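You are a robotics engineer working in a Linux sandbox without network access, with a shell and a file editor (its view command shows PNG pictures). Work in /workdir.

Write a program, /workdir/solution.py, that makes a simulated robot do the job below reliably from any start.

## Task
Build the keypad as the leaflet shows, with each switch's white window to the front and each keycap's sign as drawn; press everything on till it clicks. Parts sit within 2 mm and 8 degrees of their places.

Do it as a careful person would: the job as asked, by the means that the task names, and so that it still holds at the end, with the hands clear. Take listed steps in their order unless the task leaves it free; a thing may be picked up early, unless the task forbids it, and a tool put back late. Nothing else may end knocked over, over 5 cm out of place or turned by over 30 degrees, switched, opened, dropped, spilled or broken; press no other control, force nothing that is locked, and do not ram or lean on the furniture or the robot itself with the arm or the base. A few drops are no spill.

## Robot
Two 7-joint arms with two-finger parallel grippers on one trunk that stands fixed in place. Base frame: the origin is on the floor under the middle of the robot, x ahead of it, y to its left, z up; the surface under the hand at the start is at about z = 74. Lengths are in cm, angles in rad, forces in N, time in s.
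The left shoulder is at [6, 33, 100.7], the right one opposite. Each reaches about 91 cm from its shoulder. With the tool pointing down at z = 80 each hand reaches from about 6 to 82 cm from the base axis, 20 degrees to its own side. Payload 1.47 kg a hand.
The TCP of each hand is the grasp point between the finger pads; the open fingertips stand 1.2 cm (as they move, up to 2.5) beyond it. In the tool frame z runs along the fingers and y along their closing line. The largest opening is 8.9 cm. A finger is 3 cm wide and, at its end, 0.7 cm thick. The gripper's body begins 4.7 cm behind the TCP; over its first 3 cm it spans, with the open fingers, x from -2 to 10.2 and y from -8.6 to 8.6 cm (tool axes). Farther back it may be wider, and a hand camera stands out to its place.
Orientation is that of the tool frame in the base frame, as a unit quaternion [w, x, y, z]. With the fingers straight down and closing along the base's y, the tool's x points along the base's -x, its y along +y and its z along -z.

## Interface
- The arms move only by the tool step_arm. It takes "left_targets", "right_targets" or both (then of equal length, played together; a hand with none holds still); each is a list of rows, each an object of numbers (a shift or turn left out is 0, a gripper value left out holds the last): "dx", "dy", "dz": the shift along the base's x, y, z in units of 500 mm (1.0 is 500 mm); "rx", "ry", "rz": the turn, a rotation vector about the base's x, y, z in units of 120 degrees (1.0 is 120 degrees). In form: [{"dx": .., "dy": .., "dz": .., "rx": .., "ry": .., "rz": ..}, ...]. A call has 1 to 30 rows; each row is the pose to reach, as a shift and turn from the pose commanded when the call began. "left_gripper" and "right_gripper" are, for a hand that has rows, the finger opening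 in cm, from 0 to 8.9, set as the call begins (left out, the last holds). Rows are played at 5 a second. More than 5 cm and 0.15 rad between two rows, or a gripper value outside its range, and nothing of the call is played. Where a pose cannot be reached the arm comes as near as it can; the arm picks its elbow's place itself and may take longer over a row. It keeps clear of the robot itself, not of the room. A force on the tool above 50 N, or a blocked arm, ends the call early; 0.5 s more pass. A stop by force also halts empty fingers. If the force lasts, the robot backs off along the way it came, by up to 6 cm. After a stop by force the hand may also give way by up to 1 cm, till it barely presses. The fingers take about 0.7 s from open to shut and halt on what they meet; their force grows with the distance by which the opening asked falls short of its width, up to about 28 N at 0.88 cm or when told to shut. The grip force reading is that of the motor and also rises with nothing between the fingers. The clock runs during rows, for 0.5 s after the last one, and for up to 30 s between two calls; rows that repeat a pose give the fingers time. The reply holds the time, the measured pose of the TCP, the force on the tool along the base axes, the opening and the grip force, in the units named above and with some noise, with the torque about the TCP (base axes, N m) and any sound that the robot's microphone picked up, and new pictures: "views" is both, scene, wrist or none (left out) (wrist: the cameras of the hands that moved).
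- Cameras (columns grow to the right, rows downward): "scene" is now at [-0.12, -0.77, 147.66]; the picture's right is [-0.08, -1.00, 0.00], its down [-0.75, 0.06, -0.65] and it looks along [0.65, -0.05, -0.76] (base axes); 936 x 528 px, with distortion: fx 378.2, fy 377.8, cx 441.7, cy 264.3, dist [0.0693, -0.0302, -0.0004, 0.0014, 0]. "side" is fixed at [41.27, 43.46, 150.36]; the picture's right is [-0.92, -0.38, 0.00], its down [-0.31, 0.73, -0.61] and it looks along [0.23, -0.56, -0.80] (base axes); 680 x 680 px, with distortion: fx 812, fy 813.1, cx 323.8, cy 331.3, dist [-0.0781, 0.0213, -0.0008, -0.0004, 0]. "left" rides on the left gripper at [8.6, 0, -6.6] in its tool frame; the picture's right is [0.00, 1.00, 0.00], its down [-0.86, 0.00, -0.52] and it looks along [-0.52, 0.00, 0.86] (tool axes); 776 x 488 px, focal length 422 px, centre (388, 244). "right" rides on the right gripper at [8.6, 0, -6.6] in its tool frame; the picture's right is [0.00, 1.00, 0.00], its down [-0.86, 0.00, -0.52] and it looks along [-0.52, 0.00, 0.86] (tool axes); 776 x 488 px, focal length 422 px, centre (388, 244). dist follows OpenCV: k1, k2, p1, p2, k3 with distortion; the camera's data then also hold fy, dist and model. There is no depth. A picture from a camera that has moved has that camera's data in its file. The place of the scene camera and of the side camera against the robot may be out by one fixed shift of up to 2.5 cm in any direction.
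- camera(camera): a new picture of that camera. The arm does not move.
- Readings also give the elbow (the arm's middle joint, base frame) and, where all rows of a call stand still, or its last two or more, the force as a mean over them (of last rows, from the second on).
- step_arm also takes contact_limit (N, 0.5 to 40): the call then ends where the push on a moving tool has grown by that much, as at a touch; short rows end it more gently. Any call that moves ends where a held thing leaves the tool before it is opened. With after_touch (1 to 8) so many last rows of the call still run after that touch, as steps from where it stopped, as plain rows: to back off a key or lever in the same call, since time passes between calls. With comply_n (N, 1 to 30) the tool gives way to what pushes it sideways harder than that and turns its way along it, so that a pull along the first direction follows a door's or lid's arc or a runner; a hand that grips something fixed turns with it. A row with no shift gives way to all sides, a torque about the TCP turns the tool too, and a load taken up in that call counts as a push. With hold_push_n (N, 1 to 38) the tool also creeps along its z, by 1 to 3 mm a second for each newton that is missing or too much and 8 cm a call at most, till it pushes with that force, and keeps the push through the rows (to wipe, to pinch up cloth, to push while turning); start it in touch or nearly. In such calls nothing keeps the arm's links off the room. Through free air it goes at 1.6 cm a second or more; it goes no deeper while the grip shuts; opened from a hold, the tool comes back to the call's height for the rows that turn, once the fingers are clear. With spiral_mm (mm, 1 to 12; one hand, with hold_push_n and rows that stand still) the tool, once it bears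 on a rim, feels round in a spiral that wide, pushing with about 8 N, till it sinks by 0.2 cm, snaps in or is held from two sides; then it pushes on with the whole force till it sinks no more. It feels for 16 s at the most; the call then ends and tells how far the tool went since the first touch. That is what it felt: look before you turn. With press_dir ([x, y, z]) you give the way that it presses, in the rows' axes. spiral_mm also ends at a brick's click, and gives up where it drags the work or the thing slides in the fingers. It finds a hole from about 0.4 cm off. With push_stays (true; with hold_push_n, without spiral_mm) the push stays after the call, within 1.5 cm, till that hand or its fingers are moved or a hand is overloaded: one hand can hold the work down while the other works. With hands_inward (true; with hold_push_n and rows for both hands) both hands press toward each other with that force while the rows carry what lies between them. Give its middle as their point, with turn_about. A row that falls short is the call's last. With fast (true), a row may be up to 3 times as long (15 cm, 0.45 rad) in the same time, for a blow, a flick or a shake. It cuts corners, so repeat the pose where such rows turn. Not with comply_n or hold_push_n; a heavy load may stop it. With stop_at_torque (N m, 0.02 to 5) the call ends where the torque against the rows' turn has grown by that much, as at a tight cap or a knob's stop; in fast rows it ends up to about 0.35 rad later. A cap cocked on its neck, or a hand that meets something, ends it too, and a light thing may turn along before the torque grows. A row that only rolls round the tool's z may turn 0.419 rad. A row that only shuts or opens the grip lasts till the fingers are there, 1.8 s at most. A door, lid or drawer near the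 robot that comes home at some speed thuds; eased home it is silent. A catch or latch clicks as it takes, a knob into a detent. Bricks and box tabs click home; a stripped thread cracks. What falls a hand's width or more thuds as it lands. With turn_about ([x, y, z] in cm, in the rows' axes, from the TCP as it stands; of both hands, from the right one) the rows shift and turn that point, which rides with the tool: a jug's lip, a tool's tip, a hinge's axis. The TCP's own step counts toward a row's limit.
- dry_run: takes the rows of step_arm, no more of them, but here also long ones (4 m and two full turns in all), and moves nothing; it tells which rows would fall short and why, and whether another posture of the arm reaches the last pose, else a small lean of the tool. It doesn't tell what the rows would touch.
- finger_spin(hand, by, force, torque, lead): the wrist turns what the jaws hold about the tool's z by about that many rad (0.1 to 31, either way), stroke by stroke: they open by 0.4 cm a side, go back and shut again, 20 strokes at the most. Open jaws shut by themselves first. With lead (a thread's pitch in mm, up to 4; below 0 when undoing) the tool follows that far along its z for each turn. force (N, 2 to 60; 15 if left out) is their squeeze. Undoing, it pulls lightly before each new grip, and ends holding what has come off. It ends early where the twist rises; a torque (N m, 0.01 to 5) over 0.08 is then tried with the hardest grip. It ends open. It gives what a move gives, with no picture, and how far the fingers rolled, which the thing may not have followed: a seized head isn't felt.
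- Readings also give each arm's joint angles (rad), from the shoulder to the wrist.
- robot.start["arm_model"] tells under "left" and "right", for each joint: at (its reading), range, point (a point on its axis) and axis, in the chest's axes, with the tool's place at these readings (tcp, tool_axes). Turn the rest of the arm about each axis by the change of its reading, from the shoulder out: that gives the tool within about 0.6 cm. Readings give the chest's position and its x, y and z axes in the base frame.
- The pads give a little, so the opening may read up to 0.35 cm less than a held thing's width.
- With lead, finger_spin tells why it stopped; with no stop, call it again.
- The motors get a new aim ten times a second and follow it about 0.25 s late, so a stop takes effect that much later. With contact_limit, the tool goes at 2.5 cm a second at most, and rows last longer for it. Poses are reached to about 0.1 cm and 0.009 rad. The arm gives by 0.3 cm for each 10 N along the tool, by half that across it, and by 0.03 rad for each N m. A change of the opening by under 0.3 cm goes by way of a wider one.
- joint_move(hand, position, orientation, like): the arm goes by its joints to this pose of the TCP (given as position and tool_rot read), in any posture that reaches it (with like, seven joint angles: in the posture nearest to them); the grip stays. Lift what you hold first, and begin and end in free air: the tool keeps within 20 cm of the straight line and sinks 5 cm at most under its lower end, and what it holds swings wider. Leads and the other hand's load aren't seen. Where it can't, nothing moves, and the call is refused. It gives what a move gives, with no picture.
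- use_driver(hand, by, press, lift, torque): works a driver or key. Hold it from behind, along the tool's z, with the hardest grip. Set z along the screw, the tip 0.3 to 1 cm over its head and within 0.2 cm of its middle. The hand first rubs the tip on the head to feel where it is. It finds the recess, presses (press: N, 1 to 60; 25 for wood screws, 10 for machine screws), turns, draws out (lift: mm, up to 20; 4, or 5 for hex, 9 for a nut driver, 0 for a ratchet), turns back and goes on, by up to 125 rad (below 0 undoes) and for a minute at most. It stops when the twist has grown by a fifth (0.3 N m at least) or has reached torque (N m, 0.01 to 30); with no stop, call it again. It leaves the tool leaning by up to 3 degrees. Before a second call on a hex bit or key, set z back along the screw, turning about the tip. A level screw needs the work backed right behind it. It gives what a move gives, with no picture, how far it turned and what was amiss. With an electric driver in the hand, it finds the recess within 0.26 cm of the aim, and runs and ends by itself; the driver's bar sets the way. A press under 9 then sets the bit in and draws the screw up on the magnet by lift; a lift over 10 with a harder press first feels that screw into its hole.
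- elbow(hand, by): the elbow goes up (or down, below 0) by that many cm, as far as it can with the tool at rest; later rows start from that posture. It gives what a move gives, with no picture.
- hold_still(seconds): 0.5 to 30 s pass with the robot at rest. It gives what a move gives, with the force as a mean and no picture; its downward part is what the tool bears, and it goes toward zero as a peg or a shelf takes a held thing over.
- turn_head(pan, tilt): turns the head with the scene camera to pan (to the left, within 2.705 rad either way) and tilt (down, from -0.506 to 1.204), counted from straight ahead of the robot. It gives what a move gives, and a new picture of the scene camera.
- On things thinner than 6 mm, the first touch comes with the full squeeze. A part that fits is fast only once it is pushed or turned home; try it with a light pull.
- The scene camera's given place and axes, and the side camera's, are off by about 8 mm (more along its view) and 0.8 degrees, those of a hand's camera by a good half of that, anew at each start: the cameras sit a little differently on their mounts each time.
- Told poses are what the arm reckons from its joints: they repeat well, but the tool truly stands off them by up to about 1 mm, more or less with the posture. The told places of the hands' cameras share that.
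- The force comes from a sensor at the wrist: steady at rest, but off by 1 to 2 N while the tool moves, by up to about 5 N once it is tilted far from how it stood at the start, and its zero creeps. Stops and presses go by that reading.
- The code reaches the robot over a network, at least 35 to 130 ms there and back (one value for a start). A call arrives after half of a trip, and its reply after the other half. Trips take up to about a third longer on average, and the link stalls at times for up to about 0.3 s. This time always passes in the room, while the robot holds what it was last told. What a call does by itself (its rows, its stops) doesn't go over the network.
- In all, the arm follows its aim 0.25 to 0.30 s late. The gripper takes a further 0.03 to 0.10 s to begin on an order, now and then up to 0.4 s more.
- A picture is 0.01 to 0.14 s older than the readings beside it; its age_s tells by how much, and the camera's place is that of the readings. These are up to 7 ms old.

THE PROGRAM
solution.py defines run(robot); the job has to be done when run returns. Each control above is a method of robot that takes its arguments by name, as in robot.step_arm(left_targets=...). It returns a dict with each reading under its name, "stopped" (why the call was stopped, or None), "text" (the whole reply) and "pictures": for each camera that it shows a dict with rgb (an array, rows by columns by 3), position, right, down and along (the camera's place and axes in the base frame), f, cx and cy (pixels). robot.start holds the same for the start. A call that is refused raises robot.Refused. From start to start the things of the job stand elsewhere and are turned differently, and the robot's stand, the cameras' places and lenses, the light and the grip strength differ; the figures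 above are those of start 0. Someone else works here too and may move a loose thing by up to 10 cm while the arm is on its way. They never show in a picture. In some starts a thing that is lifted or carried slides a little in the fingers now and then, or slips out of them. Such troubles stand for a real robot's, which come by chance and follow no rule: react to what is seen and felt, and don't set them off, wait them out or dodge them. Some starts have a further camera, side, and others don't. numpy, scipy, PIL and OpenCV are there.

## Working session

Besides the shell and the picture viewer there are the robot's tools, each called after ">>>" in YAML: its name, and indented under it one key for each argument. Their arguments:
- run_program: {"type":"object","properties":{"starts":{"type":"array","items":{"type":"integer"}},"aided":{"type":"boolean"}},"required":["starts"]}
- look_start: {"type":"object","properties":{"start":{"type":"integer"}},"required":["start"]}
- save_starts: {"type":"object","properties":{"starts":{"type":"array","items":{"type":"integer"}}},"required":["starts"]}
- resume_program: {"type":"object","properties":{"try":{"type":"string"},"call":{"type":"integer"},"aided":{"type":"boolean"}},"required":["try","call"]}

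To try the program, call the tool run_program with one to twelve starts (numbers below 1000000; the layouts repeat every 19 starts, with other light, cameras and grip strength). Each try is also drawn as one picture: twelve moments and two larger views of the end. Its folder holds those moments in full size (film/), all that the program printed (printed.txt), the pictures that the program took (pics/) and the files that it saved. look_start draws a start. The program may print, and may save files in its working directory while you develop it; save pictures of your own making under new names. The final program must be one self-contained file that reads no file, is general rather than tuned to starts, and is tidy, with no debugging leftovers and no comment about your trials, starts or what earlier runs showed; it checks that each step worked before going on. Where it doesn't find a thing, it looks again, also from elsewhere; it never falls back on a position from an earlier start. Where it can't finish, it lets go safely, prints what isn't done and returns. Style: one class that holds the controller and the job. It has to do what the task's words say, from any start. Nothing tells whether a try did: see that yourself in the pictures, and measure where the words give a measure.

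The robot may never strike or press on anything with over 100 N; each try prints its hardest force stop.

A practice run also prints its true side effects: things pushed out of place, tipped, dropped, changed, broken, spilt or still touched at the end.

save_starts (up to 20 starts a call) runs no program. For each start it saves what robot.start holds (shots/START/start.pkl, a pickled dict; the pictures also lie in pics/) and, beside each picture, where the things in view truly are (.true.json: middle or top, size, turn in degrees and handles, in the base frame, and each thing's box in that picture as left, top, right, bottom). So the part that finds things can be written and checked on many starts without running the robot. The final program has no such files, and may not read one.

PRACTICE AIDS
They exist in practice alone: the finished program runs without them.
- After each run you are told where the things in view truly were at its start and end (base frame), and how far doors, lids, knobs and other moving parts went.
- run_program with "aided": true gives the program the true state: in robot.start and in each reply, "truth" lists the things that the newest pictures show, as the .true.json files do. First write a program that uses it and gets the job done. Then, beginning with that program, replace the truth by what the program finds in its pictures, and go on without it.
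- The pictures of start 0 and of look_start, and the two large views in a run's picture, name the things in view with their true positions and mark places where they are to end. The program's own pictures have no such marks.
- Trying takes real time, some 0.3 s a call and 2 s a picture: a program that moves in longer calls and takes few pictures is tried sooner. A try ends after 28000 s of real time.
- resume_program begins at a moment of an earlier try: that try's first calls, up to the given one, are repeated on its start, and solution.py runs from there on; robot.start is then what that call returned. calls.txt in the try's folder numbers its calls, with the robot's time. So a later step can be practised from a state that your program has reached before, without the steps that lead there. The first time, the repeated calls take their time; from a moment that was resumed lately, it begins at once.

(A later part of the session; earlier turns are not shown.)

View /workdir/runs/022_start74/film.png

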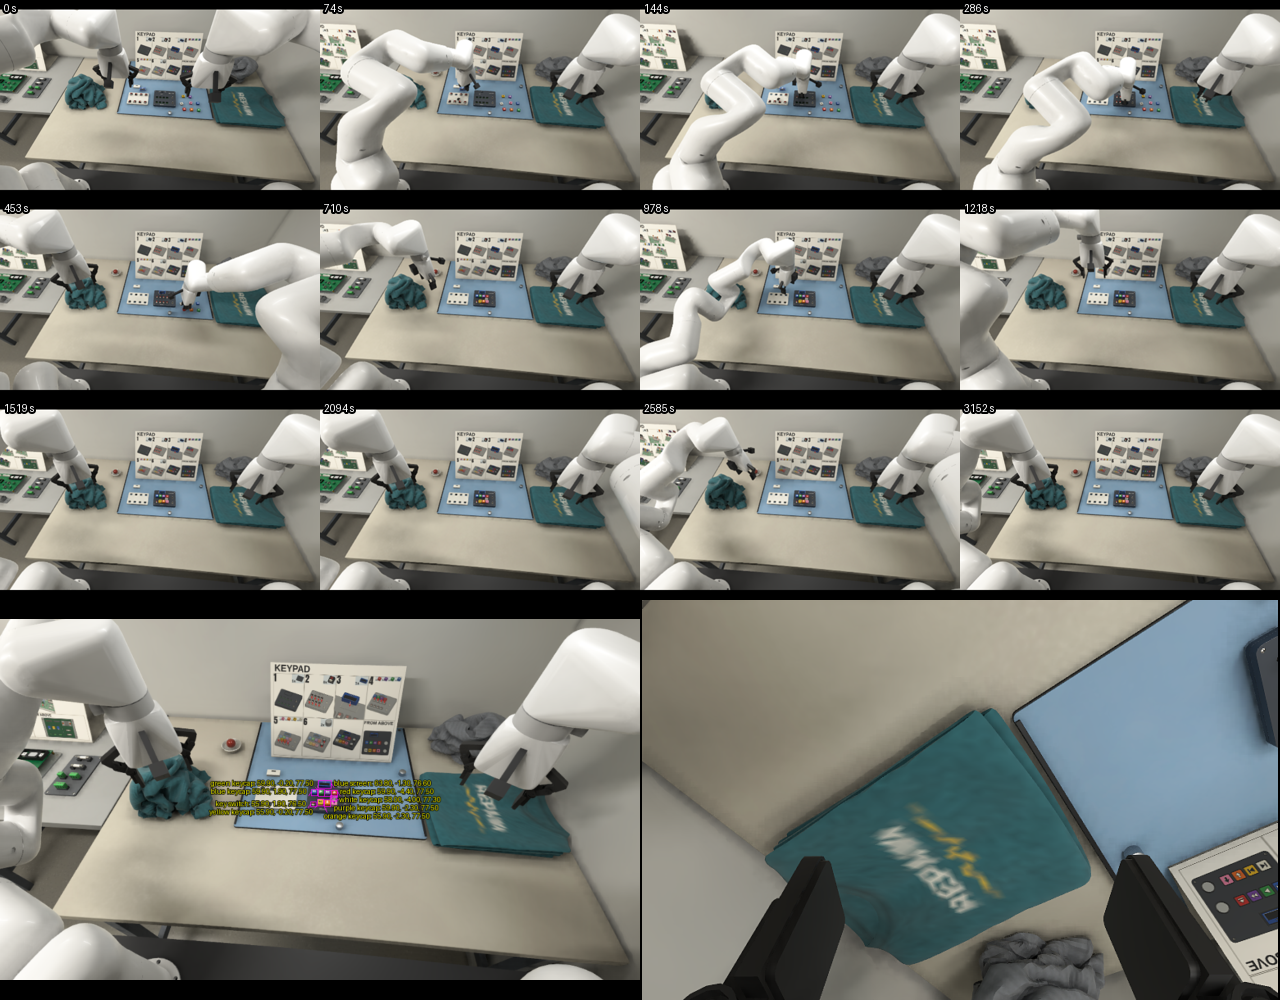

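```bash
cd /workdir && ls && ls runs | tail -30 && cmp solution.py final.py && echo same && wc -l solution.py && ls runs/022_start74 && ls runs/022_start74/pics | tail -60
```

```text
__pycache__
ba0.pkl
ba0.py
ba1.pkl
ba1.py
build.sh
cal17.pkl
cals.pkl
cases
dev.py
drops.pkl
ed.py
final.py
g_body.pkl
go.sh
inhand.pkl
kin.py
lib.py
old
pics
replay.py
runs
shots
sol.py
solution.py
src
start0
strip.py
t1.py
t_a35.py
t_b37.py
t_body.py
t_cal.py
t_cal59.py
t_cand.py
t_cases.py
t_col.py
t_crop.py
t_crowd.py
t_drop.py
t_drop2.py
t_drop3.py
t_drop4.py
t_drop5.py
t_f51.py
t_feat.py
t_find.py
t_hand.py
t_hand0.py
t_hit.py
t_hit2.py
t_hs.py
t_k16.py
t_knob.py
t_knob2.py
t_lad.py
t_lint.py
t_map.py
t_maps.py
t_maps2.py
t_maps3.py
t_margin.py
t_mat.py
t_mount.py
t_mount2.py
t_mount3.py
t_mount4.py
t_multi.py
t_multi2.py
t_own.py
t_parts.py
t_press.py
t_push.py
t_reach.py
t_refit.py
t_reg.py
t_route.py
t_scr.py
t_scr2.py
t_scr3.py
t_scr4.py
t_st.py
t_surv.py
t_surv2.py
t_tint.py
t_w18.py
t_w18c.py
tools.py
v
vdev.py
x_drop.py
019_start52
019_start53
019_start55
019_start56
019_start57
019_start58
020_start59
020_start60
020_start61
020_start62
020_start63
020_start64
020_start65
020_start66
020_start67
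020_start68
020_start69
020_start70
022_start71
022_start72
022_start73
022_start74
022_start75
022_start76
022_start77
022_start78
022_start79
022_start80
022_start81
022_start82
same
1749 solution.py
calls.txt
film
film.png
pics
printed.txt
solution.py
920_right.json
920_right.png
922_right.json
922_right.png
925_right.json
925_right.png
927_right.json
927_right.png
930_right.json
930_right.png
933_right.json
933_right.png
937_left.json
937_left.png
939_left.json
939_left.png
941_left.json
941_left.png
943_left.json
943_left.png
947_right.json
947_right.png
949_right.json
949_right.png
951_right.json
951_right.png
953_right.json
953_right.png
957_left.json
957_left.png
959_left.json
959_left.png
961_left.json
961_left.png
964_left.json
964_left.png
968_right.json
968_right.png
971_left.json
971_left.png
973_left.json
973_left.png
975_left.json
975_left.png
979_right.json
979_right.png
982_left.json
982_left.png
984_left.json
984_left.png
986_left.json
986_left.png
988_left.json
988_left.png
992_right.json
992_right.png
996_left.json
996_left.png
998_left.json
998_left.png
```

```bash
cd /workdir && cat src/a_geometry.py src/b_parts.py
```

```text
"""Builds the keypad of the leaflet: switches, screen, two rows of keycaps, knobs.

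Every part has a small polygon model.  The hand cameras find a part by comparing drawn models
with the picture and measure its pose by fitting the model's edges.  A planner picks the hand
and the grasp that suit both the part's pose and its seat, and each part is pressed till it clicks.
Lengths are in cm, forces in N, angles in rad; a pose is a 4 x 4 matrix.
"""
from contextlib import suppress
from itertools import product
from operator import itemgetter
from types import SimpleNamespace as Record

import cv2
import numpy as np
from scipy import ndimage
from scipy.spatial import ConvexHull, cKDTree
from scipy.spatial.transform import Rotation

X, Y, Z = np.eye(3)
SAME, DEG = np.eye(4), np.pi / 180
first = itemgetter(0)


# ---------------------------------------------------------------- poses

def shift(at):
    pose = np.eye(4)
    pose[:3, 3] = at
    return pose


def turn(vector):
    pose = np.eye(4)
    pose[:3, :3] = cv2.Rodrigues(np.asarray(vector, float))[0]
    return pose


def inverse(pose):
    return np.linalg.inv(pose)


def moved(pose, points):
    return np.asarray(points) @ pose[:3, :3].T + pose[:3, 3]


def origin(pose):
    return pose[:3, 3]


def placed(pose, at):
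    """The pose's orientation at another position."""
    return shift(at - origin(pose)) @ pose


def nudged(pose, step):
    """The pose shifted by step[:3] and turned about its own origin by step[3:]."""
    return placed(turn(step[3:6]) @ pose, origin(pose) + step[:3])


def levelled(pose):
    """The pose with only its turn about the vertical."""
    return shift(origin(pose)) @ turn(np.arctan2(pose[1, 0], pose[0, 0]) * Z)


def difference(start, goal):
    """The step that nudges one pose into the other."""
    spin = Rotation.from_matrix(goal[:3, :3] @ start[:3, :3].T).as_rotvec()
    return np.r_[origin(goal) - origin(start), spin]


def length(vectors):
    return np.linalg.norm(vectors, axis=-1)


def unit(vectors):
    return vectors / (length(vectors)[..., None] + 1e-9)


def tilt(pose):
    return np.arccos(np.clip(pose[2, 2], -1, 1))


def grid(*axes):
    return np.stack(np.meshgrid(*axes, indexing="ij"), -1).reshape(-1, len(axes))


# ---------------------------------------------------------------- models

def outline(half_x, half_y, z, radius=0.0, x=0.0, y=0.0, steps=3):
    """A level rectangle with rounded corners."""
    corners = []
    for k, (sx, sy) in enumerate([(1, 1), (-1, 1), (-1, -1), (1, -1)]):
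        for angle in np.linspace(k, k + 1, steps + 1 if radius else 1) * np.pi / 2:
            corners.append([x + sx * (half_x - radius) + radius * np.cos(angle),
                            y + sy * (half_y - radius) + radius * np.sin(angle), z])
    return np.array(corners)


def circle(radius, z, x=0.0, y=0.0, sides=20):
    angles = np.arange(sides) * 2 * np.pi / sides
    return np.c_[x + radius * np.cos(angles), y + radius * np.sin(angles), np.full(sides, z)]


def solid(low, high, colour, marks=(), side=None):
    """The faces between two outlines, then flat marks on them: (corners, colour, group)."""
    walls = [np.array([low[k - 1], low[k], high[k], high[k - 1]]) for k in range(len(low))]
    return ([(low, colour, "under"), (high, colour, "top")]
            + [(wall, side or colour, "side") for wall in walls]
            + [(np.array(corners), paint, "mark") for corners, paint in marks])


def prism(ring, height, colour, marks=(), side=None):
    return solid(ring, ring + height * Z, colour, marks, side)


def model(*solids, spacing=0.12):
    """Joins convex solids that are stacked along z and samples their edges."""
    groups, faces, samples = {}, [], []
    for number, pieces in enumerate(solids):
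        middle = np.vstack([pieces[0][0], pieces[1][0]]).mean(0)
        for corners, colour, name in pieces:
            group = groups.setdefault((colour, name, number), len(groups))
            centre, following = corners.mean(0), np.roll(corners, -1, 0)
            normal = unit(np.cross(corners - centre, following - centre).sum(0))
            for a, b in zip(corners, following):
                count = max(1, round(length(b - a) / spacing))
                samples += [(a + (b - a) * (k + 0.5) / count, unit(b - a), len(faces),
                             min(1.0, length(b - a) / spacing)) for k in range(count)]
            faces.append((corners, centre, normal * np.sign(normal @ (centre - middle)),
                          group, middle[2]))
    rings, centres, normals, group, level = zip(*faces)
    spots, tangents, face, weight = map(np.array, zip(*samples))
    points, ends = np.vstack(rings), np.cumsum([len(ring) for ring in rings])
    return Record(points=points, spans=list(zip(np.r_[0, ends[:-1]], ends)),
                  centres=np.array(centres), normals=np.array(normals), group=np.array(group),
                  level=np.array(level), colours=np.array([key[0] for key in groups], float),
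                  spots=spots, tangents=tangents, face=face, weight=weight,
                  middle=(points.min(0) + points.max(0)) / 2,
                  radius=length(np.ptp(points, axis=0)) / 2)


# ---------------------------------------------------------------- the kit
# A part's x points to the back of the keypad, its y to the left and its z up.

WHITE, BLACK, STEEL, GOLD = (205, 202, 195), (30, 28, 28), (148, 150, 152), (160, 125, 55)
ANY_SHADE = (0, 0, 0)
MAT_BLUE, BOARD_BLUE, STEM_RED = (108, 135, 158), (43, 73, 130), (135, 52, 48)

PLAY = [[(-0.355, 0.48), (-0.355, -0.48), (0.48, 0)]]
FORWARD = [[(-0.51, 0.42), (-0.51, -0.42), (0.02, 0)], [(0, 0.42), (0, -0.42), (0.52, 0)]]
EJECT = [[(-0.475, -0.1), (0.475, -0.1), (0, 0.47)],
         [(-0.475, -0.42), (0.475, -0.42), (0.475, -0.22), (-0.475, -0.22)]]
SKIP = [[(-0.42, 0.4), (-0.42, -0.4), (0.23, 0)],
        [(0.26, -0.4), (0.445, -0.4), (0.445, 0.4), (0.26, 0.4)]]
ARROW = [[(-0.43, 0), (0.43, 0), (0, 0.51)],
         [(-0.145, -0.5), (0.145, -0.5), (0.145, 0), (-0.145, 0)]]

# The leaflet's keycaps, back row then front row, from the left: colour, sign, its way, ink.
KEYCAPS = {"blue keycap": ((45, 76, 130), FORWARD, -1, WHITE),
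           "green keycap": ((52, 115, 65), PLAY, 1, WHITE),
           "purple keycap": ((94, 68, 130), FORWARD, 1, WHITE),
           "red keycap": ((150, 56, 51), EJECT, 1, WHITE),
           "white keycap": ((180, 180, 175), SKIP, -1, BLACK),
           "yellow keycap": ((165, 145, 50), SKIP, 1, BLACK),
           "orange keycap": ((180, 98, 47), ARROW, -1, WHITE),
           "pink keycap": ((180, 117, 146), ARROW, 1, BLACK)}
HOLES = list(product((0.2, -3.8), (4.8, 2.7, 0.6, -1.5)))
SHAFTS = [(0.2, -4.8), (-3.8, -4.8)]
SCREEN_PLACE = (4.105, 1.655)
POCKETS = list(product((3.0, -3.0), (4.8, 1.6, -1.6, -4.8)))
TABLE, BODY_HEIGHT, TRAY_HEIGHT, MAT_HEIGHT, RAIL_HEIGHT = 74.0, 1.7, 1.0, 0.7, 0.4


def body_model():
    grey, dark = (62, 64, 72), (15, 25, 15)
    marks = [(outline(0.722, 0.722, 0, 0, x, y), dark) for x, y in HOLES]
    marks += [(outline(1.215, 2.22, 0, 0, *SCREEN_PLACE), WHITE),
              (outline(1.115, 2.12, 0, 0, *SCREEN_PLACE), grey),
              (outline(0.27, 0.72, 0, 0, SCREEN_PLACE[0] + 0.595, SCREEN_PLACE[1]), dark)]
    shafts = [piece for x, y in SHAFTS for piece in (prism(circle(0.585, 0, x, y, 6), 0.23, STEEL),
                                                     prism(circle(0.3, 0.23, x, y, 12), 1.02, STEEL))]
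    return model(prism(outline(6.0, 6.8, -1.5, 0.65), 1.5, grey, marks, side=(45, 55, 70)),
                 *shafts, spacing=0.2)


def switch_model():
    def square(half, z):
        return outline(half, half, z, 0.06, steps=1)

    window = [(outline(0.17, 0.415, 0.65, 0, x=-0.535), WHITE),
              ([(-0.705, -0.415, 0.65), (-0.705, 0.415, 0.65), (-0.72, 0.415, 0.25),
                (-0.72, -0.415, 0.25)], WHITE)]
    cross = [(outline(*halves, 1.02), (95, 40, 36)) for halves in ((0.19, 0.06), (0.06, 0.19))]
    pins = [prism(outline(0.02, 0.085, -0.8, 0, 0.42, y), 0.3, GOLD) for y in (-0.32, 0.32)]
    return model(prism(circle(0.19, -0.8, sides=8), 0.3, BLACK), *pins,
                 solid(square(0.6, -0.5), square(0.7, -0.3), BLACK),
                 prism(square(0.7, -0.3), 0.3, BLACK),
                 prism(square(0.785, 0), 0.03, BLACK),
                 solid(square(0.72, 0.03), outline(0.667, 0.638, 0.65, 0.06, steps=1), BLACK, window),
                 prism(square(0.3, 0.65), 0.28, STEM_RED),
                 solid(square(0.3, 0.93), square(0.23, 1.02), STEM_RED, cross), spacing=0.08)


def keycap_model(colour, sign, way, ink):
    shoulder = outline(0.865, 0.865, 1.0, 0.14, steps=2)
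    marks = [([(way * up, -way * right, 1.055) for right, up in piece], ink) for piece in sign]
    shade = tuple(0.55 * value for value in colour)
    hollows = [(outline(0.75, 0.75, 0), shade), (outline(0.45, 0.45, 0.13), colour),
               (outline(0.3, 0.3, 0.13), shade)]
    return model(solid(outline(0.895, 0.895, 0, 0.14, steps=2), shoulder, colour, hollows),
                 solid(shoulder, outline(0.81, 0.81, 1.055, 0.1, steps=2), colour, marks), spacing=0.08)


def screen_model():
    shoulder = outline(1.0, 2.0, 0.96, 0.11, steps=2)
    marks = [(outline(0.52, 1.645, 1.0, 0, x=-0.237), ANY_SHADE)]
    marks += [(circle(0.11, 1.0, 0.615, y, 8), STEEL) for y in (-0.45, -0.15, 0.15, 0.45)]
    return model(prism(outline(0.25, 0.7, -0.7, 0, x=0.595), 0.7, BLACK),
                 solid(shoulder - 0.96 * Z, shoulder, BOARD_BLUE),
                 solid(shoulder, outline(0.96, 1.96, 1.0, 0.11, steps=2), BOARD_BLUE, marks), spacing=0.1)


BODY = body_model()
TRAY = model(prism(outline(4.6, 6.5, -TRAY_HEIGHT, 0.4), TRAY_HEIGHT, WHITE,
                   [(outline(0.735, 0.735, 0, 0, x, y), (70, 72, 75)) for x, y in POCKETS]), spacing=0.2)
HOLDER = model(prism(outline(1.2, 2.2, -0.95, 0.2), 0.95, WHITE,
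                     [(outline(0.27, 0.73, 0, 0, x=0.59), (80, 80, 80))]))
SWITCH, SCREEN = switch_model(), screen_model()
KNOB = model(prism(circle(1.1, 0), 1.47, STEEL, [(circle(0.32, 0), BLACK)], side=ANY_SHADE), spacing=0.1)

# A finger's z points outward from its pad and its y from the tip toward the wrist.
FINGER = model(prism(outline(1.46, 1.91, 0, 0.3, y=2.045), 0.21, BLACK),
               prism(outline(1.5, 2.13, 0.21, 0.28, y=2.13), 0.51, BLACK),
               prism(outline(0.75, 2.65, 0.72, 0.7, y=3.35), 0.69, BLACK), spacing=0.2)
KNUCKLE = model(prism(outline(1.5, 1.7, 0.2, y=5.8), 1.9, BLACK),
                solid(outline(1.5, 1.4, 2.1, y=6.1), outline(1.5, 0.2, 5.0, y=7.3), BLACK), spacing=1.0)


def tip_depth(width):
    """How far the fingertips stand beyond the TCP at this opening."""
    return 2.46 - 5.83 + np.sqrt(5.83 ** 2 - (width / 2 - 0.8) ** 2)


def finger_poses(width):
    one = shift([0, width / 2, tip_depth(width)]) @ turn(-90 * DEG * X)
    return [one, turn(np.pi * Z) @ one]


def middle_of(part):
    return moved(part.pose, part.kind.shape.middle)


def lying(shape, down):
    """The model's pose on level ground, over the origin, with that direction downward."""
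    axis = np.cross(down, -Z)
    pose = turn(np.arccos(np.clip(-down[2], -1, 1)) * (unit(axis) if length(axis) > 1e-4 else X))
    return shift([*-moved(pose, shape.middle)[:2], -moved(pose, shape.points)[:, 2].min()]) @ pose


def all_round(count):
    """Directions that are evenly spread over the sphere."""
    z, angle = np.linspace(-1, 1, count), 2.4 * np.arange(count)
    return np.c_[np.sqrt(1 - z ** 2)[:, None] * np.c_[np.cos(angle), np.sin(angle)], z]


def stable_poses(shape):
    """All ways in which the model can lie."""
    points = shape.points - shape.centres.mean(0) * Z * 0.5 - shape.middle * Z * 0.5
    downs = []
    for *down, offset in sorted(ConvexHull(points).equations.tolist(), key=lambda face: -face[3]):
        rocked = unit(np.array(down) + 0.1 * grid(*[(-1, 0, 1)] * 3))
        steady = (rocked @ points.T).max(1).min() > -offset - 1e-3
        if steady and all(other @ down < 0.96 for other in downs):
            downs.append(np.array(down))
    return [lying(shape, down) for down in downs]
```

```bash
cd /workdir && cat src/c_vision.py
```

```text
# ---------------------------------------------------------------- pictures
# A view is a picture with its camera: rgb, focal length f, centre, pose, and the fingers in it.

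EDGE_WEIGHT = 0.1


def pixels(view, points):
    """Projects points that are given in the camera's own frame."""
    return points[..., :2] / np.maximum(points[..., 2:], 0.3) * view.f + view.centre


def project(view, points):
    return pixels(view, moved(inverse(view.pose), points))


def on_level(view, spots, z):
    """Where the rays through these pixels meet the height z."""
    flat = (np.asarray(spots, float) - view.centre) / view.f
    rays = np.concatenate([flat, np.ones_like(flat[..., :1])], -1) @ view.pose[:3, :3].T
    return origin(view.pose) + rays * (z - view.pose[2, 3]) / np.minimum(rays[..., 2:], -0.05)


def sample(image, spots, method=cv2.INTER_LINEAR):
    return cv2.remap(image, spots.astype("f4"), None, method, borderMode=cv2.BORDER_REPLICATE)


def paint(canvas, view, shape, pose, values, zoom=1):
    """Draws a model, posed in the camera's frame, with one value for each face."""
    eye = origin(inverse(pose))
    spots = (pixels(view, moved(pose, shape.points)) + 0.5) * zoom - 0.5
    spots = np.round(np.clip(spots, -3e4, 3e4) * 16).astype("i4")
    facing = ((eye - shape.centres) * shape.normals).sum(1) > 0
    order = np.argsort(-abs(shape.level - eye[2]), kind="stable")
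    for k in order[facing[order]]:
        cv2.fillConvexPoly(canvas, spots[slice(*shape.spans[k])], values[k], shift=4)


def cover(view, things):
    """The pixels that posed models take up, with a margin."""
    mask = np.zeros(view.rgb.shape[:2], "u1")
    for shape, pose in things:
        paint(mask, view, shape, inverse(view.pose) @ pose, [1] * len(shape.spans))
    return cv2.dilate(mask, np.ones((7, 7), "u1"))


def edge_profiles(view, things, pose, reach):
    """Samples the visible edges of a group of models and reads the picture across each.

    Returns the samples in the group's frame, their pixels, normals and weights, and how much
    the picture looks like that edge at each half pixel within the reach.
    """
    height, width = view.hidden.shape
    labels = np.zeros((2 * height, 2 * width), "i4")
    firsts = np.cumsum([1] + [len(shape.colours) for shape, _ in things])
    depths = [-length(origin(pose @ own)) for _, own in things[1:]]
    rows = []
    for k in [0, *(1 + np.argsort(depths))]:
        shape, own = things[k]
        here = pose @ own
        paint(labels, view, shape, here, (firsts[k] + shape.group).tolist(), 2)
        rays = unit(origin(inverse(here)) - shape.centres)
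        front = ((rays * shape.normals).sum(1) > 0.03)[shape.face]
        face = shape.face[front]
        rows.append((moved(own, shape.spots[front]), shape.tangents[front] @ own[:3, :3].T,
                     moved(own, shape.centres[face]), firsts[k] + shape.group[face],
                     shape.weight[front]))
    points, tangents, centres, label, weight = map(np.concatenate, zip(*rows))
    spots = pixels(view, moved(pose, points))
    along = unit(pixels(view, moved(pose, points + 0.01 * tangents)) - spots)
    normals = along[:, ::-1] * [1, -1]
    normals *= np.sign(((spots - pixels(view, moved(pose, centres))) * normals).sum(1))[:, None]

    def look_up(image, at, zoom):
        column, row = np.clip((at + 0.5) * zoom, 0, np.array(image.shape[::-1]) - 1).astype(int).T
        return image[row, column]

    within, inner, outer, beyond = (look_up(labels, spots + side * normals, 2)
                                    for side in (-3.0, -0.8, 1.0, 3.0))
    colours = np.vstack([np.zeros(3)] + [shape.colours for shape, _ in things])
    contrast = colours[inner] - colours[outer]
    crease = (outer > 0) & (length(contrast) < 35)
    keep = ((inner == label) & (outer != label) & (look_up(view.hidden, spots, 1) == 0)
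            & (~crease | (within == inner) & (beyond == outer))
            & (spots > 4).all(1) & (spots < [width - 5, height - 5]).all(1))
    if keep.sum() < 12:
        return None
    weight = weight * np.where(crease, 0.15, np.where(outer > 0, 1.0, 0.7))
    known = colours[inner].any(1) & colours[outer].any(1) & ~crease
    points, spots, along, normals, contrast, known, weight = (
        a[keep] for a in (points, spots, along, normals, contrast, known, weight))
    steps = np.arange(-2 * reach - 3, 2 * reach + 4) / 2
    lines = spots[:, None] + steps[:, None] * normals[:, None]
    seen = sum(sample(view.rgb, lines + k * along[:, None]) for k in (-1, 0, 1)) / 3
    slope = seen[:, 1:-5] + seen[:, 2:-4] - seen[:, 4:-2] - seen[:, 5:-1]
    slope /= 25 + 0.5 * ndimage.uniform_filter1d(seen.mean(2), 9, axis=1)[:, 3:-3, None]
    tint = contrast - contrast.mean(1, keepdims=True)
    as_drawn = (slope * unit(contrast)[:, None]).sum(2)
    in_any_light = 3 * (slope * unit(tint)[:, None]).sum(2) * (length(tint) > 35)[:, None]
    response = np.minimum(length(slope), np.where(known[:, None], np.maximum(as_drawn, in_any_light), np.inf))
    return points, spots, normals, weight, response


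def edge_targets(view, things, pose, reach):
    """Pairs edge samples with the edges of the picture; a wide reach first slides all together."""
    profiles = edge_profiles(view, things, pose, reach)
    if profiles is None:
        return np.zeros((0, 3)), np.zeros((0, 2)), np.zeros((0, 2)), np.zeros(0), np.zeros(0)
    points, spots, normals, weight, response = profiles
    steps = np.arange(-2 * reach, 2 * reach + 1) / 2
    rows = np.arange(len(spots))
    expected = np.zeros(len(spots))
    if reach > 3:
        slides = grid(*[np.arange(1 - reach, reach)] * 2)
        slides = slides[length(slides) <= reach - 1]
        index = np.round(2 * (slides @ normals.T + reach)).astype(int)
        score = np.tanh(np.maximum(response, 0))[rows, index] @ weight
        expected = normals @ slides[np.argmax(score * (1 - 0.1 * length(slides) / reach))]
    peaks = (response[:, 1:-1] >= response[:, :-2]) & (response[:, 1:-1] > response[:, 2:])
    near = np.exp(-0.5 * ((steps[1:-1] - expected[:, None]) / min(reach * 0.6, 2.5)) ** 2)
    best = 1 + np.argmax(peaks * response[:, 1:-1] * near, axis=1)
    before, top, after = (response[rows, best + k] for k in (-1, 0, 1))
    offset = steps[best] + np.clip(0.25 * (after - before) / (2 * top - before - after + 1e-6), -1, 1)
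    trust = peaks[rows, best - 1] * np.clip((top - 0.15) / 0.35, 0, 1)
    return points, spots + offset[:, None] * normals, normals, weight, trust


def align(sightings, poses_of, sigmas, reaches):
    """Finds the parameters for which the models' edges lie on those of the pictures.

    A sighting is a view and a group of models, and poses_of gives each group's pose in its
    camera's frame.  The sigmas say how far from zero the parameters may be.  Returns the
    parameters and, for each sighting, the share of its edges that fit.
    """
    sigmas = np.asarray(sigmas, float)
    x = np.zeros(len(sigmas))
    for reach in reaches:
        pairs = [edge_targets(*sighting, pose, reach) for sighting, pose in zip(sightings, poses_of(x))]

        def misses(x):
            return [((pixels(view, moved(pose, points)) - targets) * normals).sum(1)
                    for (view, _), pose, (points, targets, normals, _, _)
                    in zip(sightings, poses_of(x), pairs)]

        weight = np.concatenate([pair[3] * pair[4] for pair in pairs]) * EDGE_WEIGHT
        for scale in (reach, reach / 2, 1.0, 0.6):
            miss = np.concatenate(misses(x))
            slopes = np.array([np.concatenate(misses(x + step)) - miss
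                               for step in 1e-4 * np.eye(len(x))]) / 1e-4
            weighted = slopes * weight / (1 + (miss / scale) ** 2)
            x = x - np.linalg.solve(weighted @ slopes.T + np.diag(sigmas ** -2),
                                    weighted @ miss + x / sigmas ** 2)
    return x, [pair[3] @ (pair[4] * (abs(miss) < 0.9)) / max(pair[3].sum(), 15)
               for miss, pair in zip(misses(x), pairs)]


def fit(views, things, pose, sigmas, reaches=(6, 3, 2), axes=SAME):
    """Refines a pose from pictures.  Its sigmas are for shifts along and turns about the axes."""
    cameras = [inverse(view.pose) for view in views]

    def pose_of(x):
        return nudged(pose, (x[:6].reshape(2, 3) @ axes[:3, :3].T).ravel())

    def poses_of(x):
        slack = x[6:].reshape(-1, 3)
        return [camera @ shift(off) @ pose_of(x) for camera, off in zip(cameras, [*slack, -slack.sum(0)])]

    sigmas = [*sigmas, *[0.05] * 3 * (len(views) - 1)]
    x, shares = align([(view, things) for view in views], poses_of, sigmas, reaches)
    return pose_of(x), np.mean(shares)
```

```bash
cd /workdir && cat src/d_finding.py
```

```text
# ---------------------------------------------------------------- finding things

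SLIDING, TUMBLING = [0.3, 0.3, 0.06, 0.01, 0.01, 0.2], [0.3, 0.3, 0.3, 0.2, 0.2, 0.2]


def overhead(view, centre, half, density):
    """The picture as a camera at the same place would see it looking straight down."""
    size = 2 * int(half * density) + 1
    top = Record(pose=placed(turn(np.pi * X), origin(view.pose)), centre=np.zeros(2),
                 f=density * (view.pose[2, 3] - centre[2]))
    top.centre = size // 2 - project(top, centre)
    spots = grid(np.arange(size), np.arange(size))[:, ::-1].reshape(size, size, 2)
    spots = project(view, on_level(top, spots, centre[2]))
    blur = 0.4 * view.f / length(centre - origin(view.pose)) / density
    top.rgb = sample(cv2.GaussianBlur(view.rgb, (0, 0), max(blur, 0.3)), spots)
    top.hidden = cv2.remap(view.hidden, spots.astype("f4"), None, cv2.INTER_NEAREST, borderValue=1)
    return top


def edge_field(rgb):
    """The direction of the edge at each pixel, whichever side is the brighter."""
    shade = np.log(rgb.astype("f4") + 20)
    field = ((cv2.Sobel(shade, -1, 1, 0) + 1j * cv2.Sobel(shade, -1, 0, 1)) ** 2).sum(2)
    field /= abs(field) + 0.15
    return np.dstack([field.real, field.imag]).astype("f4")


def hue(rgb):
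    shade = np.log(rgb + 20.0)
    return shade - shade.mean(-1, keepdims=True)


def features(rgb, shape):
    """Colours with their hue stressed; only hue where glass may gleam, only edges for mirroring metal."""
    if shape is KNOB:
        return edge_field(rgb)
    shade = 0 if shape is SCREEN else np.log(rgb + 20.0)
    return (shade + 3.5 * hue(rgb)).astype("f4")


def likeness_map(seen, template, shape):
    drawn = features(template, shape)
    if shape is KNOB:
        return cv2.matchTemplate(seen, drawn, cv2.TM_CCORR) / (1e-6 + 0.8 * length(drawn).sum())
    return cv2.matchTemplate(seen, drawn, cv2.TM_CCOEFF_NORMED)


def likenesses(view, things, seeds, shifts):
    """Yields for each seed pose how like the picture the models are at each of the shifts."""
    shape, eye = things[0][0], origin(view.pose)
    centre, density = moved(seeds[0], shape.middle), 12 / np.sqrt(shape.radius)
    sight = centre + shifts - eye
    slides = np.round((eye - centre + sight * (centre - eye)[2] / sight[:, 2:])[:, :2] * density).astype(int)
    reach = abs(slides).max()
    top = overhead(view, centre, reach / density + shape.radius / max(unit(eye - centre)[2], 0.4) + 0.5, density)
    if top.hidden.mean() > 0.9:
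        yield from [np.zeros(len(shifts))] * len(seeds)
        return
    ground = np.median(top.rgb[top.hidden == 0], axis=0)
    top.rgb[top.hidden > 0] = ground
    spots = project(top, np.vstack([moved(seed, shape.points) for seed in seeds]))
    low = np.maximum(spots.min(0) - 2, reach).astype(int)
    high = np.minimum(spots.max(0) + 4, len(top.rgb) - reach).astype(int)
    window = features(top.rgb[low[1] - reach:high[1] + reach, low[0] - reach:high[0] + reach], shape)
    frame, camera = Record(f=top.f, centre=top.centre - low), inverse(top.pose)
    blank = np.tile(ground + 500 * (shape is KNOB), (*(2 * (high - low))[::-1], 1))
    index = (reach - slides[:, 1]) * (2 * reach + 1) + reach + slides[:, 0]
    for seed in seeds:
        canvas = blank.copy()
        for piece, own in things:
            light = 0.72 + 0.28 * (piece.normals @ (seed @ own)[2, :3])
            paint(canvas, frame, piece, camera @ seed @ own,
                  (piece.colours[piece.group] * light[:, None]).tolist(), 2)
        template = cv2.resize(canvas, None, fx=0.5, fy=0.5, interpolation=cv2.INTER_AREA)
        yield likeness_map(window, template, shape).ravel()[index]


def area(radius, step=0.09, lifts=0):
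    """The shifts that cover a square, at one or several heights."""
    steps = step * np.arange(-int(radius / step), int(radius / step) + 1)
    return grid(steps, steps, lifts)


def search(views, things, seeds, shifts):
    """Shifts each seed pose to suit the pictures; returns (likeness, pose), the likeliest first."""
    totals = map(sum, zip(*[likenesses(view, things, seeds, shifts) for view in views]))
    found = [(total.max() / len(views), shift(shifts[np.argmax(total)]) @ seed)
             for total, seed in zip(totals, seeds)]
    return sorted(found, key=first, reverse=True)


def recognise(views, things, seeds, shifts, sigmas, tries=4):
    """The best of the likeliest seeds once their edges are fitted: its score and its pose."""
    tried, best = [], (0.0, seeds[0])
    size = things[0][0].radius * views[0].f / length(origin(seeds[0]) - origin(views[0].pose))
    reaches = (int(np.clip(0.13 * size, 4, 12)), 3, 2)
    matches = search(views, things, seeds, shifts)
    for likeness, pose in matches:
        if len(tried) == tries or likeness < max(0.3, matches[0][0] - 0.12):
            break
        if all(length(difference(pose, other)[3:]) > 0.3 for other in tried):
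            tried.append(pose)
            pose, share = fit(views, things, fit(views, things, pose, sigmas, reaches[:2])[0], sigmas, reaches[1:])
            likeness = max(0, search(views, things, [pose], area(0.2))[0][0])
            best = max(best, (np.sqrt(likeness * share), pose), key=first)
    return best


def turned_about(poses, at, steps=24):
    return [shift(at) @ turn(2 * np.pi * k / steps * Z) @ pose for pose in poses for k in range(steps)]


def peaks(score, spacing, least, count):
    rows, columns = np.nonzero((score == ndimage.maximum_filter(score, spacing)) & (score > least))
    return np.c_[columns, rows][np.argsort(-score[rows, columns])[:count]]


def blobs(top, colour, size, count):
    """The middles of the patches of about this colour and size that stand out from the ground."""
    ground = cv2.medianBlur(np.clip(top.rgb, 0, 255).astype("u1"), 31)
    apart = length(np.log(top.rgb + 20.0) - np.log(ground + 20.0))
    apart += 2 * length(hue(top.rgb) - hue(ground))
    unlike = length(hue(top.rgb) - hue(colour)) / (0.08 + 0.25 * length(hue(colour)))
    shade = np.maximum(abs(np.log((top.rgb.sum(2) + 1) / colour.sum())) - 0.9, 0) / 0.2
    like = np.exp(-0.5 * (unlike ** 2 + shade ** 2)) * np.clip(apart / 0.4, 0, 1) * (top.hidden == 0)
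    like = cv2.GaussianBlur(like, (0, 0), size)
    return peaks(like - cv2.GaussianBlur(like, (0, 0), 2 * size), int(5 * size), 0.04, count)


def discs(top, radius, count):
    """The middles of the round outlines of this radius."""
    half = int(radius) + 3
    inside = np.clip(radius + 0.5 - length(grid(*[np.arange(-half, half + 1)] * 2)), 0, 1)
    template = np.dstack([(100 + 60 * inside).reshape(2 * half + 1, -1)] * 3)
    score = np.pad(likeness_map(edge_field(top.rgb), template, KNOB), half)
    return peaks(score * (top.hidden == 0), 2 * half, 0.25, count)


def colour_match(view, kind, pose):
    """How well the part's main colour in the picture suits its kind, from 0 to 1.

    Of a mirroring knob only the faces that look upward count.
    """
    mask = np.zeros(view.hidden.shape, "u1")
    main = length(kind.shape.colours[kind.shape.group] - kind.colour) < 1
    if kind is KNOBS:
        main = kind.shape.normals @ pose[2, :3] > 0.5
    paint(mask, view, kind.shape, inverse(view.pose) @ pose, (1 + main).tolist())
    patch = (mask == 2) & (view.hidden == 0)
    if patch.sum() < max(8, 0.08 * np.count_nonzero(mask)):
        return 0.95
    seen, wanted = np.median(view.rgb[patch], axis=0) + 1, kind.colour / kind.colour.sum()
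    off = seen / seen.sum() - wanted
    paler = off @ (wanted - 1 / 3) / (0.02 + length(wanted - 1 / 3))
    return np.exp(-((off @ off - 1.04 * paler ** 2) / 0.07 ** 2) ** 2)


def identify(views, kind, seeds, sigmas, shifts=None, tries=4):
    """The score and pose of a part of this kind that lies about as one of the seeds does."""
    if shifts is None:
        shifts = area(0.5 + 0.4 * kind.shape.radius)
    score, pose = recognise(views, [(kind.shape, SAME)], seeds, shifts, sigmas, tries)
    return score * np.median([colour_match(view, kind, pose) for view in views]), pose


def masked(view, things):
    return Record(**{**vars(view), "hidden": view.hidden | cover(view, things)})


def in_view(view, point, margin=25):
    column, row = project(view, point).astype(int)
    height, width = view.hidden.shape
    return (margin <= column < width - margin and margin <= row < height - margin
            and not view.hidden[row - margin:row + margin, column - margin:column + margin].any())


def is_mat(rgb):
    red, green, blue = np.moveaxis(rgb, -1, 0)
    return (blue > 1.15 * red) & (blue > 1.05 * green) & (blue > 45) & (red > 0.48 * blue)


def white_balance(rgb):
    """The gains that give the mat its known colour."""
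    mat = rgb[is_mat(rgb)]
    return (MAT_BLUE / np.median(mat, axis=0) if len(mat) > 2000 else np.ones(3)).astype("f4")


def find_mat(views, body):
    """The work mat under the body, with a rail at each end, as posed models."""
    centre = origin(body) - BODY_HEIGHT * Z
    tops = [overhead(view, centre, 45, 6) for view in views]
    votes = sum(np.where(is_mat(top.rgb), 1, -1) * (top.hidden == 0) for top in tops)
    blue = ndimage.label(ndimage.binary_opening(votes > 0, iterations=2))[0]
    rows, columns = np.nonzero(blue == np.argmax(np.bincount(blue.ravel()) * (np.arange(blue.max() + 1) > 0)))
    corners = on_level(tops[0], cv2.boxPoints(cv2.minAreaRect(np.c_[columns, rows])), centre[2])
    depth, width = sorted([corners[1] - corners[0], corners[2] - corners[1]], key=length)
    pose = shift(corners.mean(0)) @ turn(np.arctan2(depth[1], depth[0]) * Z)
    half_x, half_y = length(depth) / 2 + 0.15, length(width) / 2
    rails = [prism(outline(half_x, 0.4, 0, y=side * (half_y + 0.3)), RAIL_HEIGHT, BLACK) for side in (-1, 1)]
    return model(prism(outline(half_x, half_y, -MAT_HEIGHT), MAT_HEIGHT, MAT_BLUE), *rails, spacing=9), pose


def stereo(one, other):
    """The points in space that two views agree on, apart from the mat."""
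    base = origin(other.pose) - origin(one.pose)
    ahead = one.pose[:3, 2] + other.pose[:3, 2]
    ahead = unit(ahead - unit(base) * (ahead @ unit(base)))
    f, size = one.f / 1.5, np.array([600, 380])
    spots = grid(np.arange(size[1]), np.arange(size[0]))[:, ::-1].reshape(*size[::-1], 2)
    rays = np.dstack([(spots - size / 2) / f, np.ones(size[::-1])])
    rays = rays @ np.array([unit(base), np.cross(ahead, unit(base)), ahead])
    span = 16 * int(f * length(base) / 20 / 16 + 1)
    pictures, hidden = [], []
    for view in (one, other):
        at = pixels(view, rays @ view.pose[:3, :3]).astype("f4")
        pictures.append(np.clip(sample(cv2.GaussianBlur(view.rgb, (0, 0), 0.7), at), 0, 255).astype("u1"))
        hidden.append(cv2.remap(view.hidden, at, None, cv2.INTER_NEAREST, borderValue=1))
    matcher = cv2.StereoSGBM_create(0, span, 5, 600, 4000, 1, 0, 12, 200, 1, cv2.STEREO_SGBM_MODE_SGBM_3WAY)
    disparity = matcher.compute(*[np.pad(rgb, ((0, 0), (span, 0), (0, 0))) for rgb in pictures])[:, span:] / 16
    partner = spots - disparity[..., None] * [1, 0]
    unlike = cv2.blur(length(hue(sample(pictures[1], partner)) - hue(pictures[0])), (5, 5))
    shade = np.log(pictures[0].mean(2) + 20)
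    texture = cv2.blur(abs(cv2.Sobel(shade, -1, 1, 0)) - 0.2 * abs(cv2.Sobel(shade, -1, 0, 1)), (5, 5))
    blocked = ndimage.maximum_filter(hidden[0] | sample(hidden[1], partner, cv2.INTER_NEAREST), 7)
    good = (disparity > 20) & (blocked == 0) & (unlike < 0.08) & (texture > 0.08) & ~is_mat(pictures[0])
    return origin(one.pose) + rays[good] * (f * length(base) / disparity[good])[:, None]


def fingers_in(view):
    """The robot's own fingers as a sighting, without the linkage that half hides them."""
    poses = finger_poses(view.width)
    hidden = cover(view, [(KNUCKLE, view.tool @ pose) for pose in poses])
    return Record(**{**vars(view), "hidden": hidden}), [(FINGER, pose) for pose in poses]


def mount_from_fingers(view):
    """A first estimate of how far the camera sits from its told place, from its own fingers."""
    sighting = fingers_in(view)

    def fitted(start, reaches):
        x, shares = align([sighting], lambda x: [inverse(view.told @ nudged(SAME, start + x)) @ view.tool],
                          [0.6, 0.6, 0.3, 0.002, 0.002, 0.012], reaches)
        return shares[0], start + x

    rough = [fitted(np.r_[ahead * Z, 0, 0, 0], (50, 10, 4)) for ahead in np.arange(-2.2, 2.3, 0.15)]
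    return max((fitted(start, (10, 5, 3, 2)) for _, start in sorted(rough, key=first)[-6:]), key=first)[1]


def calibrate(views, mount, body):
    """Fits the camera's mounting error and the body's pose to the body and fingers in the views."""
    count = len(views)

    def poses_of(x):
        cameras = [inverse(view.told @ nudged(SAME, mount + x[:6])) for view in views]
        slack = x[12:].reshape(count, 4)
        return ([camera @ shift(off[:3]) @ nudged(body, x[6:12]) for camera, off in zip(cameras, slack)]
                + [camera @ view.tool @ shift(off[3] * Y)
                   for camera, view, off in zip(cameras, views, slack)])

    sightings = [(view, [(BODY, SAME)]) for view in views] + [fingers_in(view) for view in views]
    sigmas = [0.3] * 3 + [0.012] * 3 + [0.6] * 3 + [0.001, 0.001, 0.03] + [0.04, 0.04, 0.04, 0.06] * count
    x, shares = align(sightings, poses_of, sigmas, (20, 10, 5, 3, 2))
    return mount + x[:6], nudged(body, x[6:12]), np.array(shares)
```

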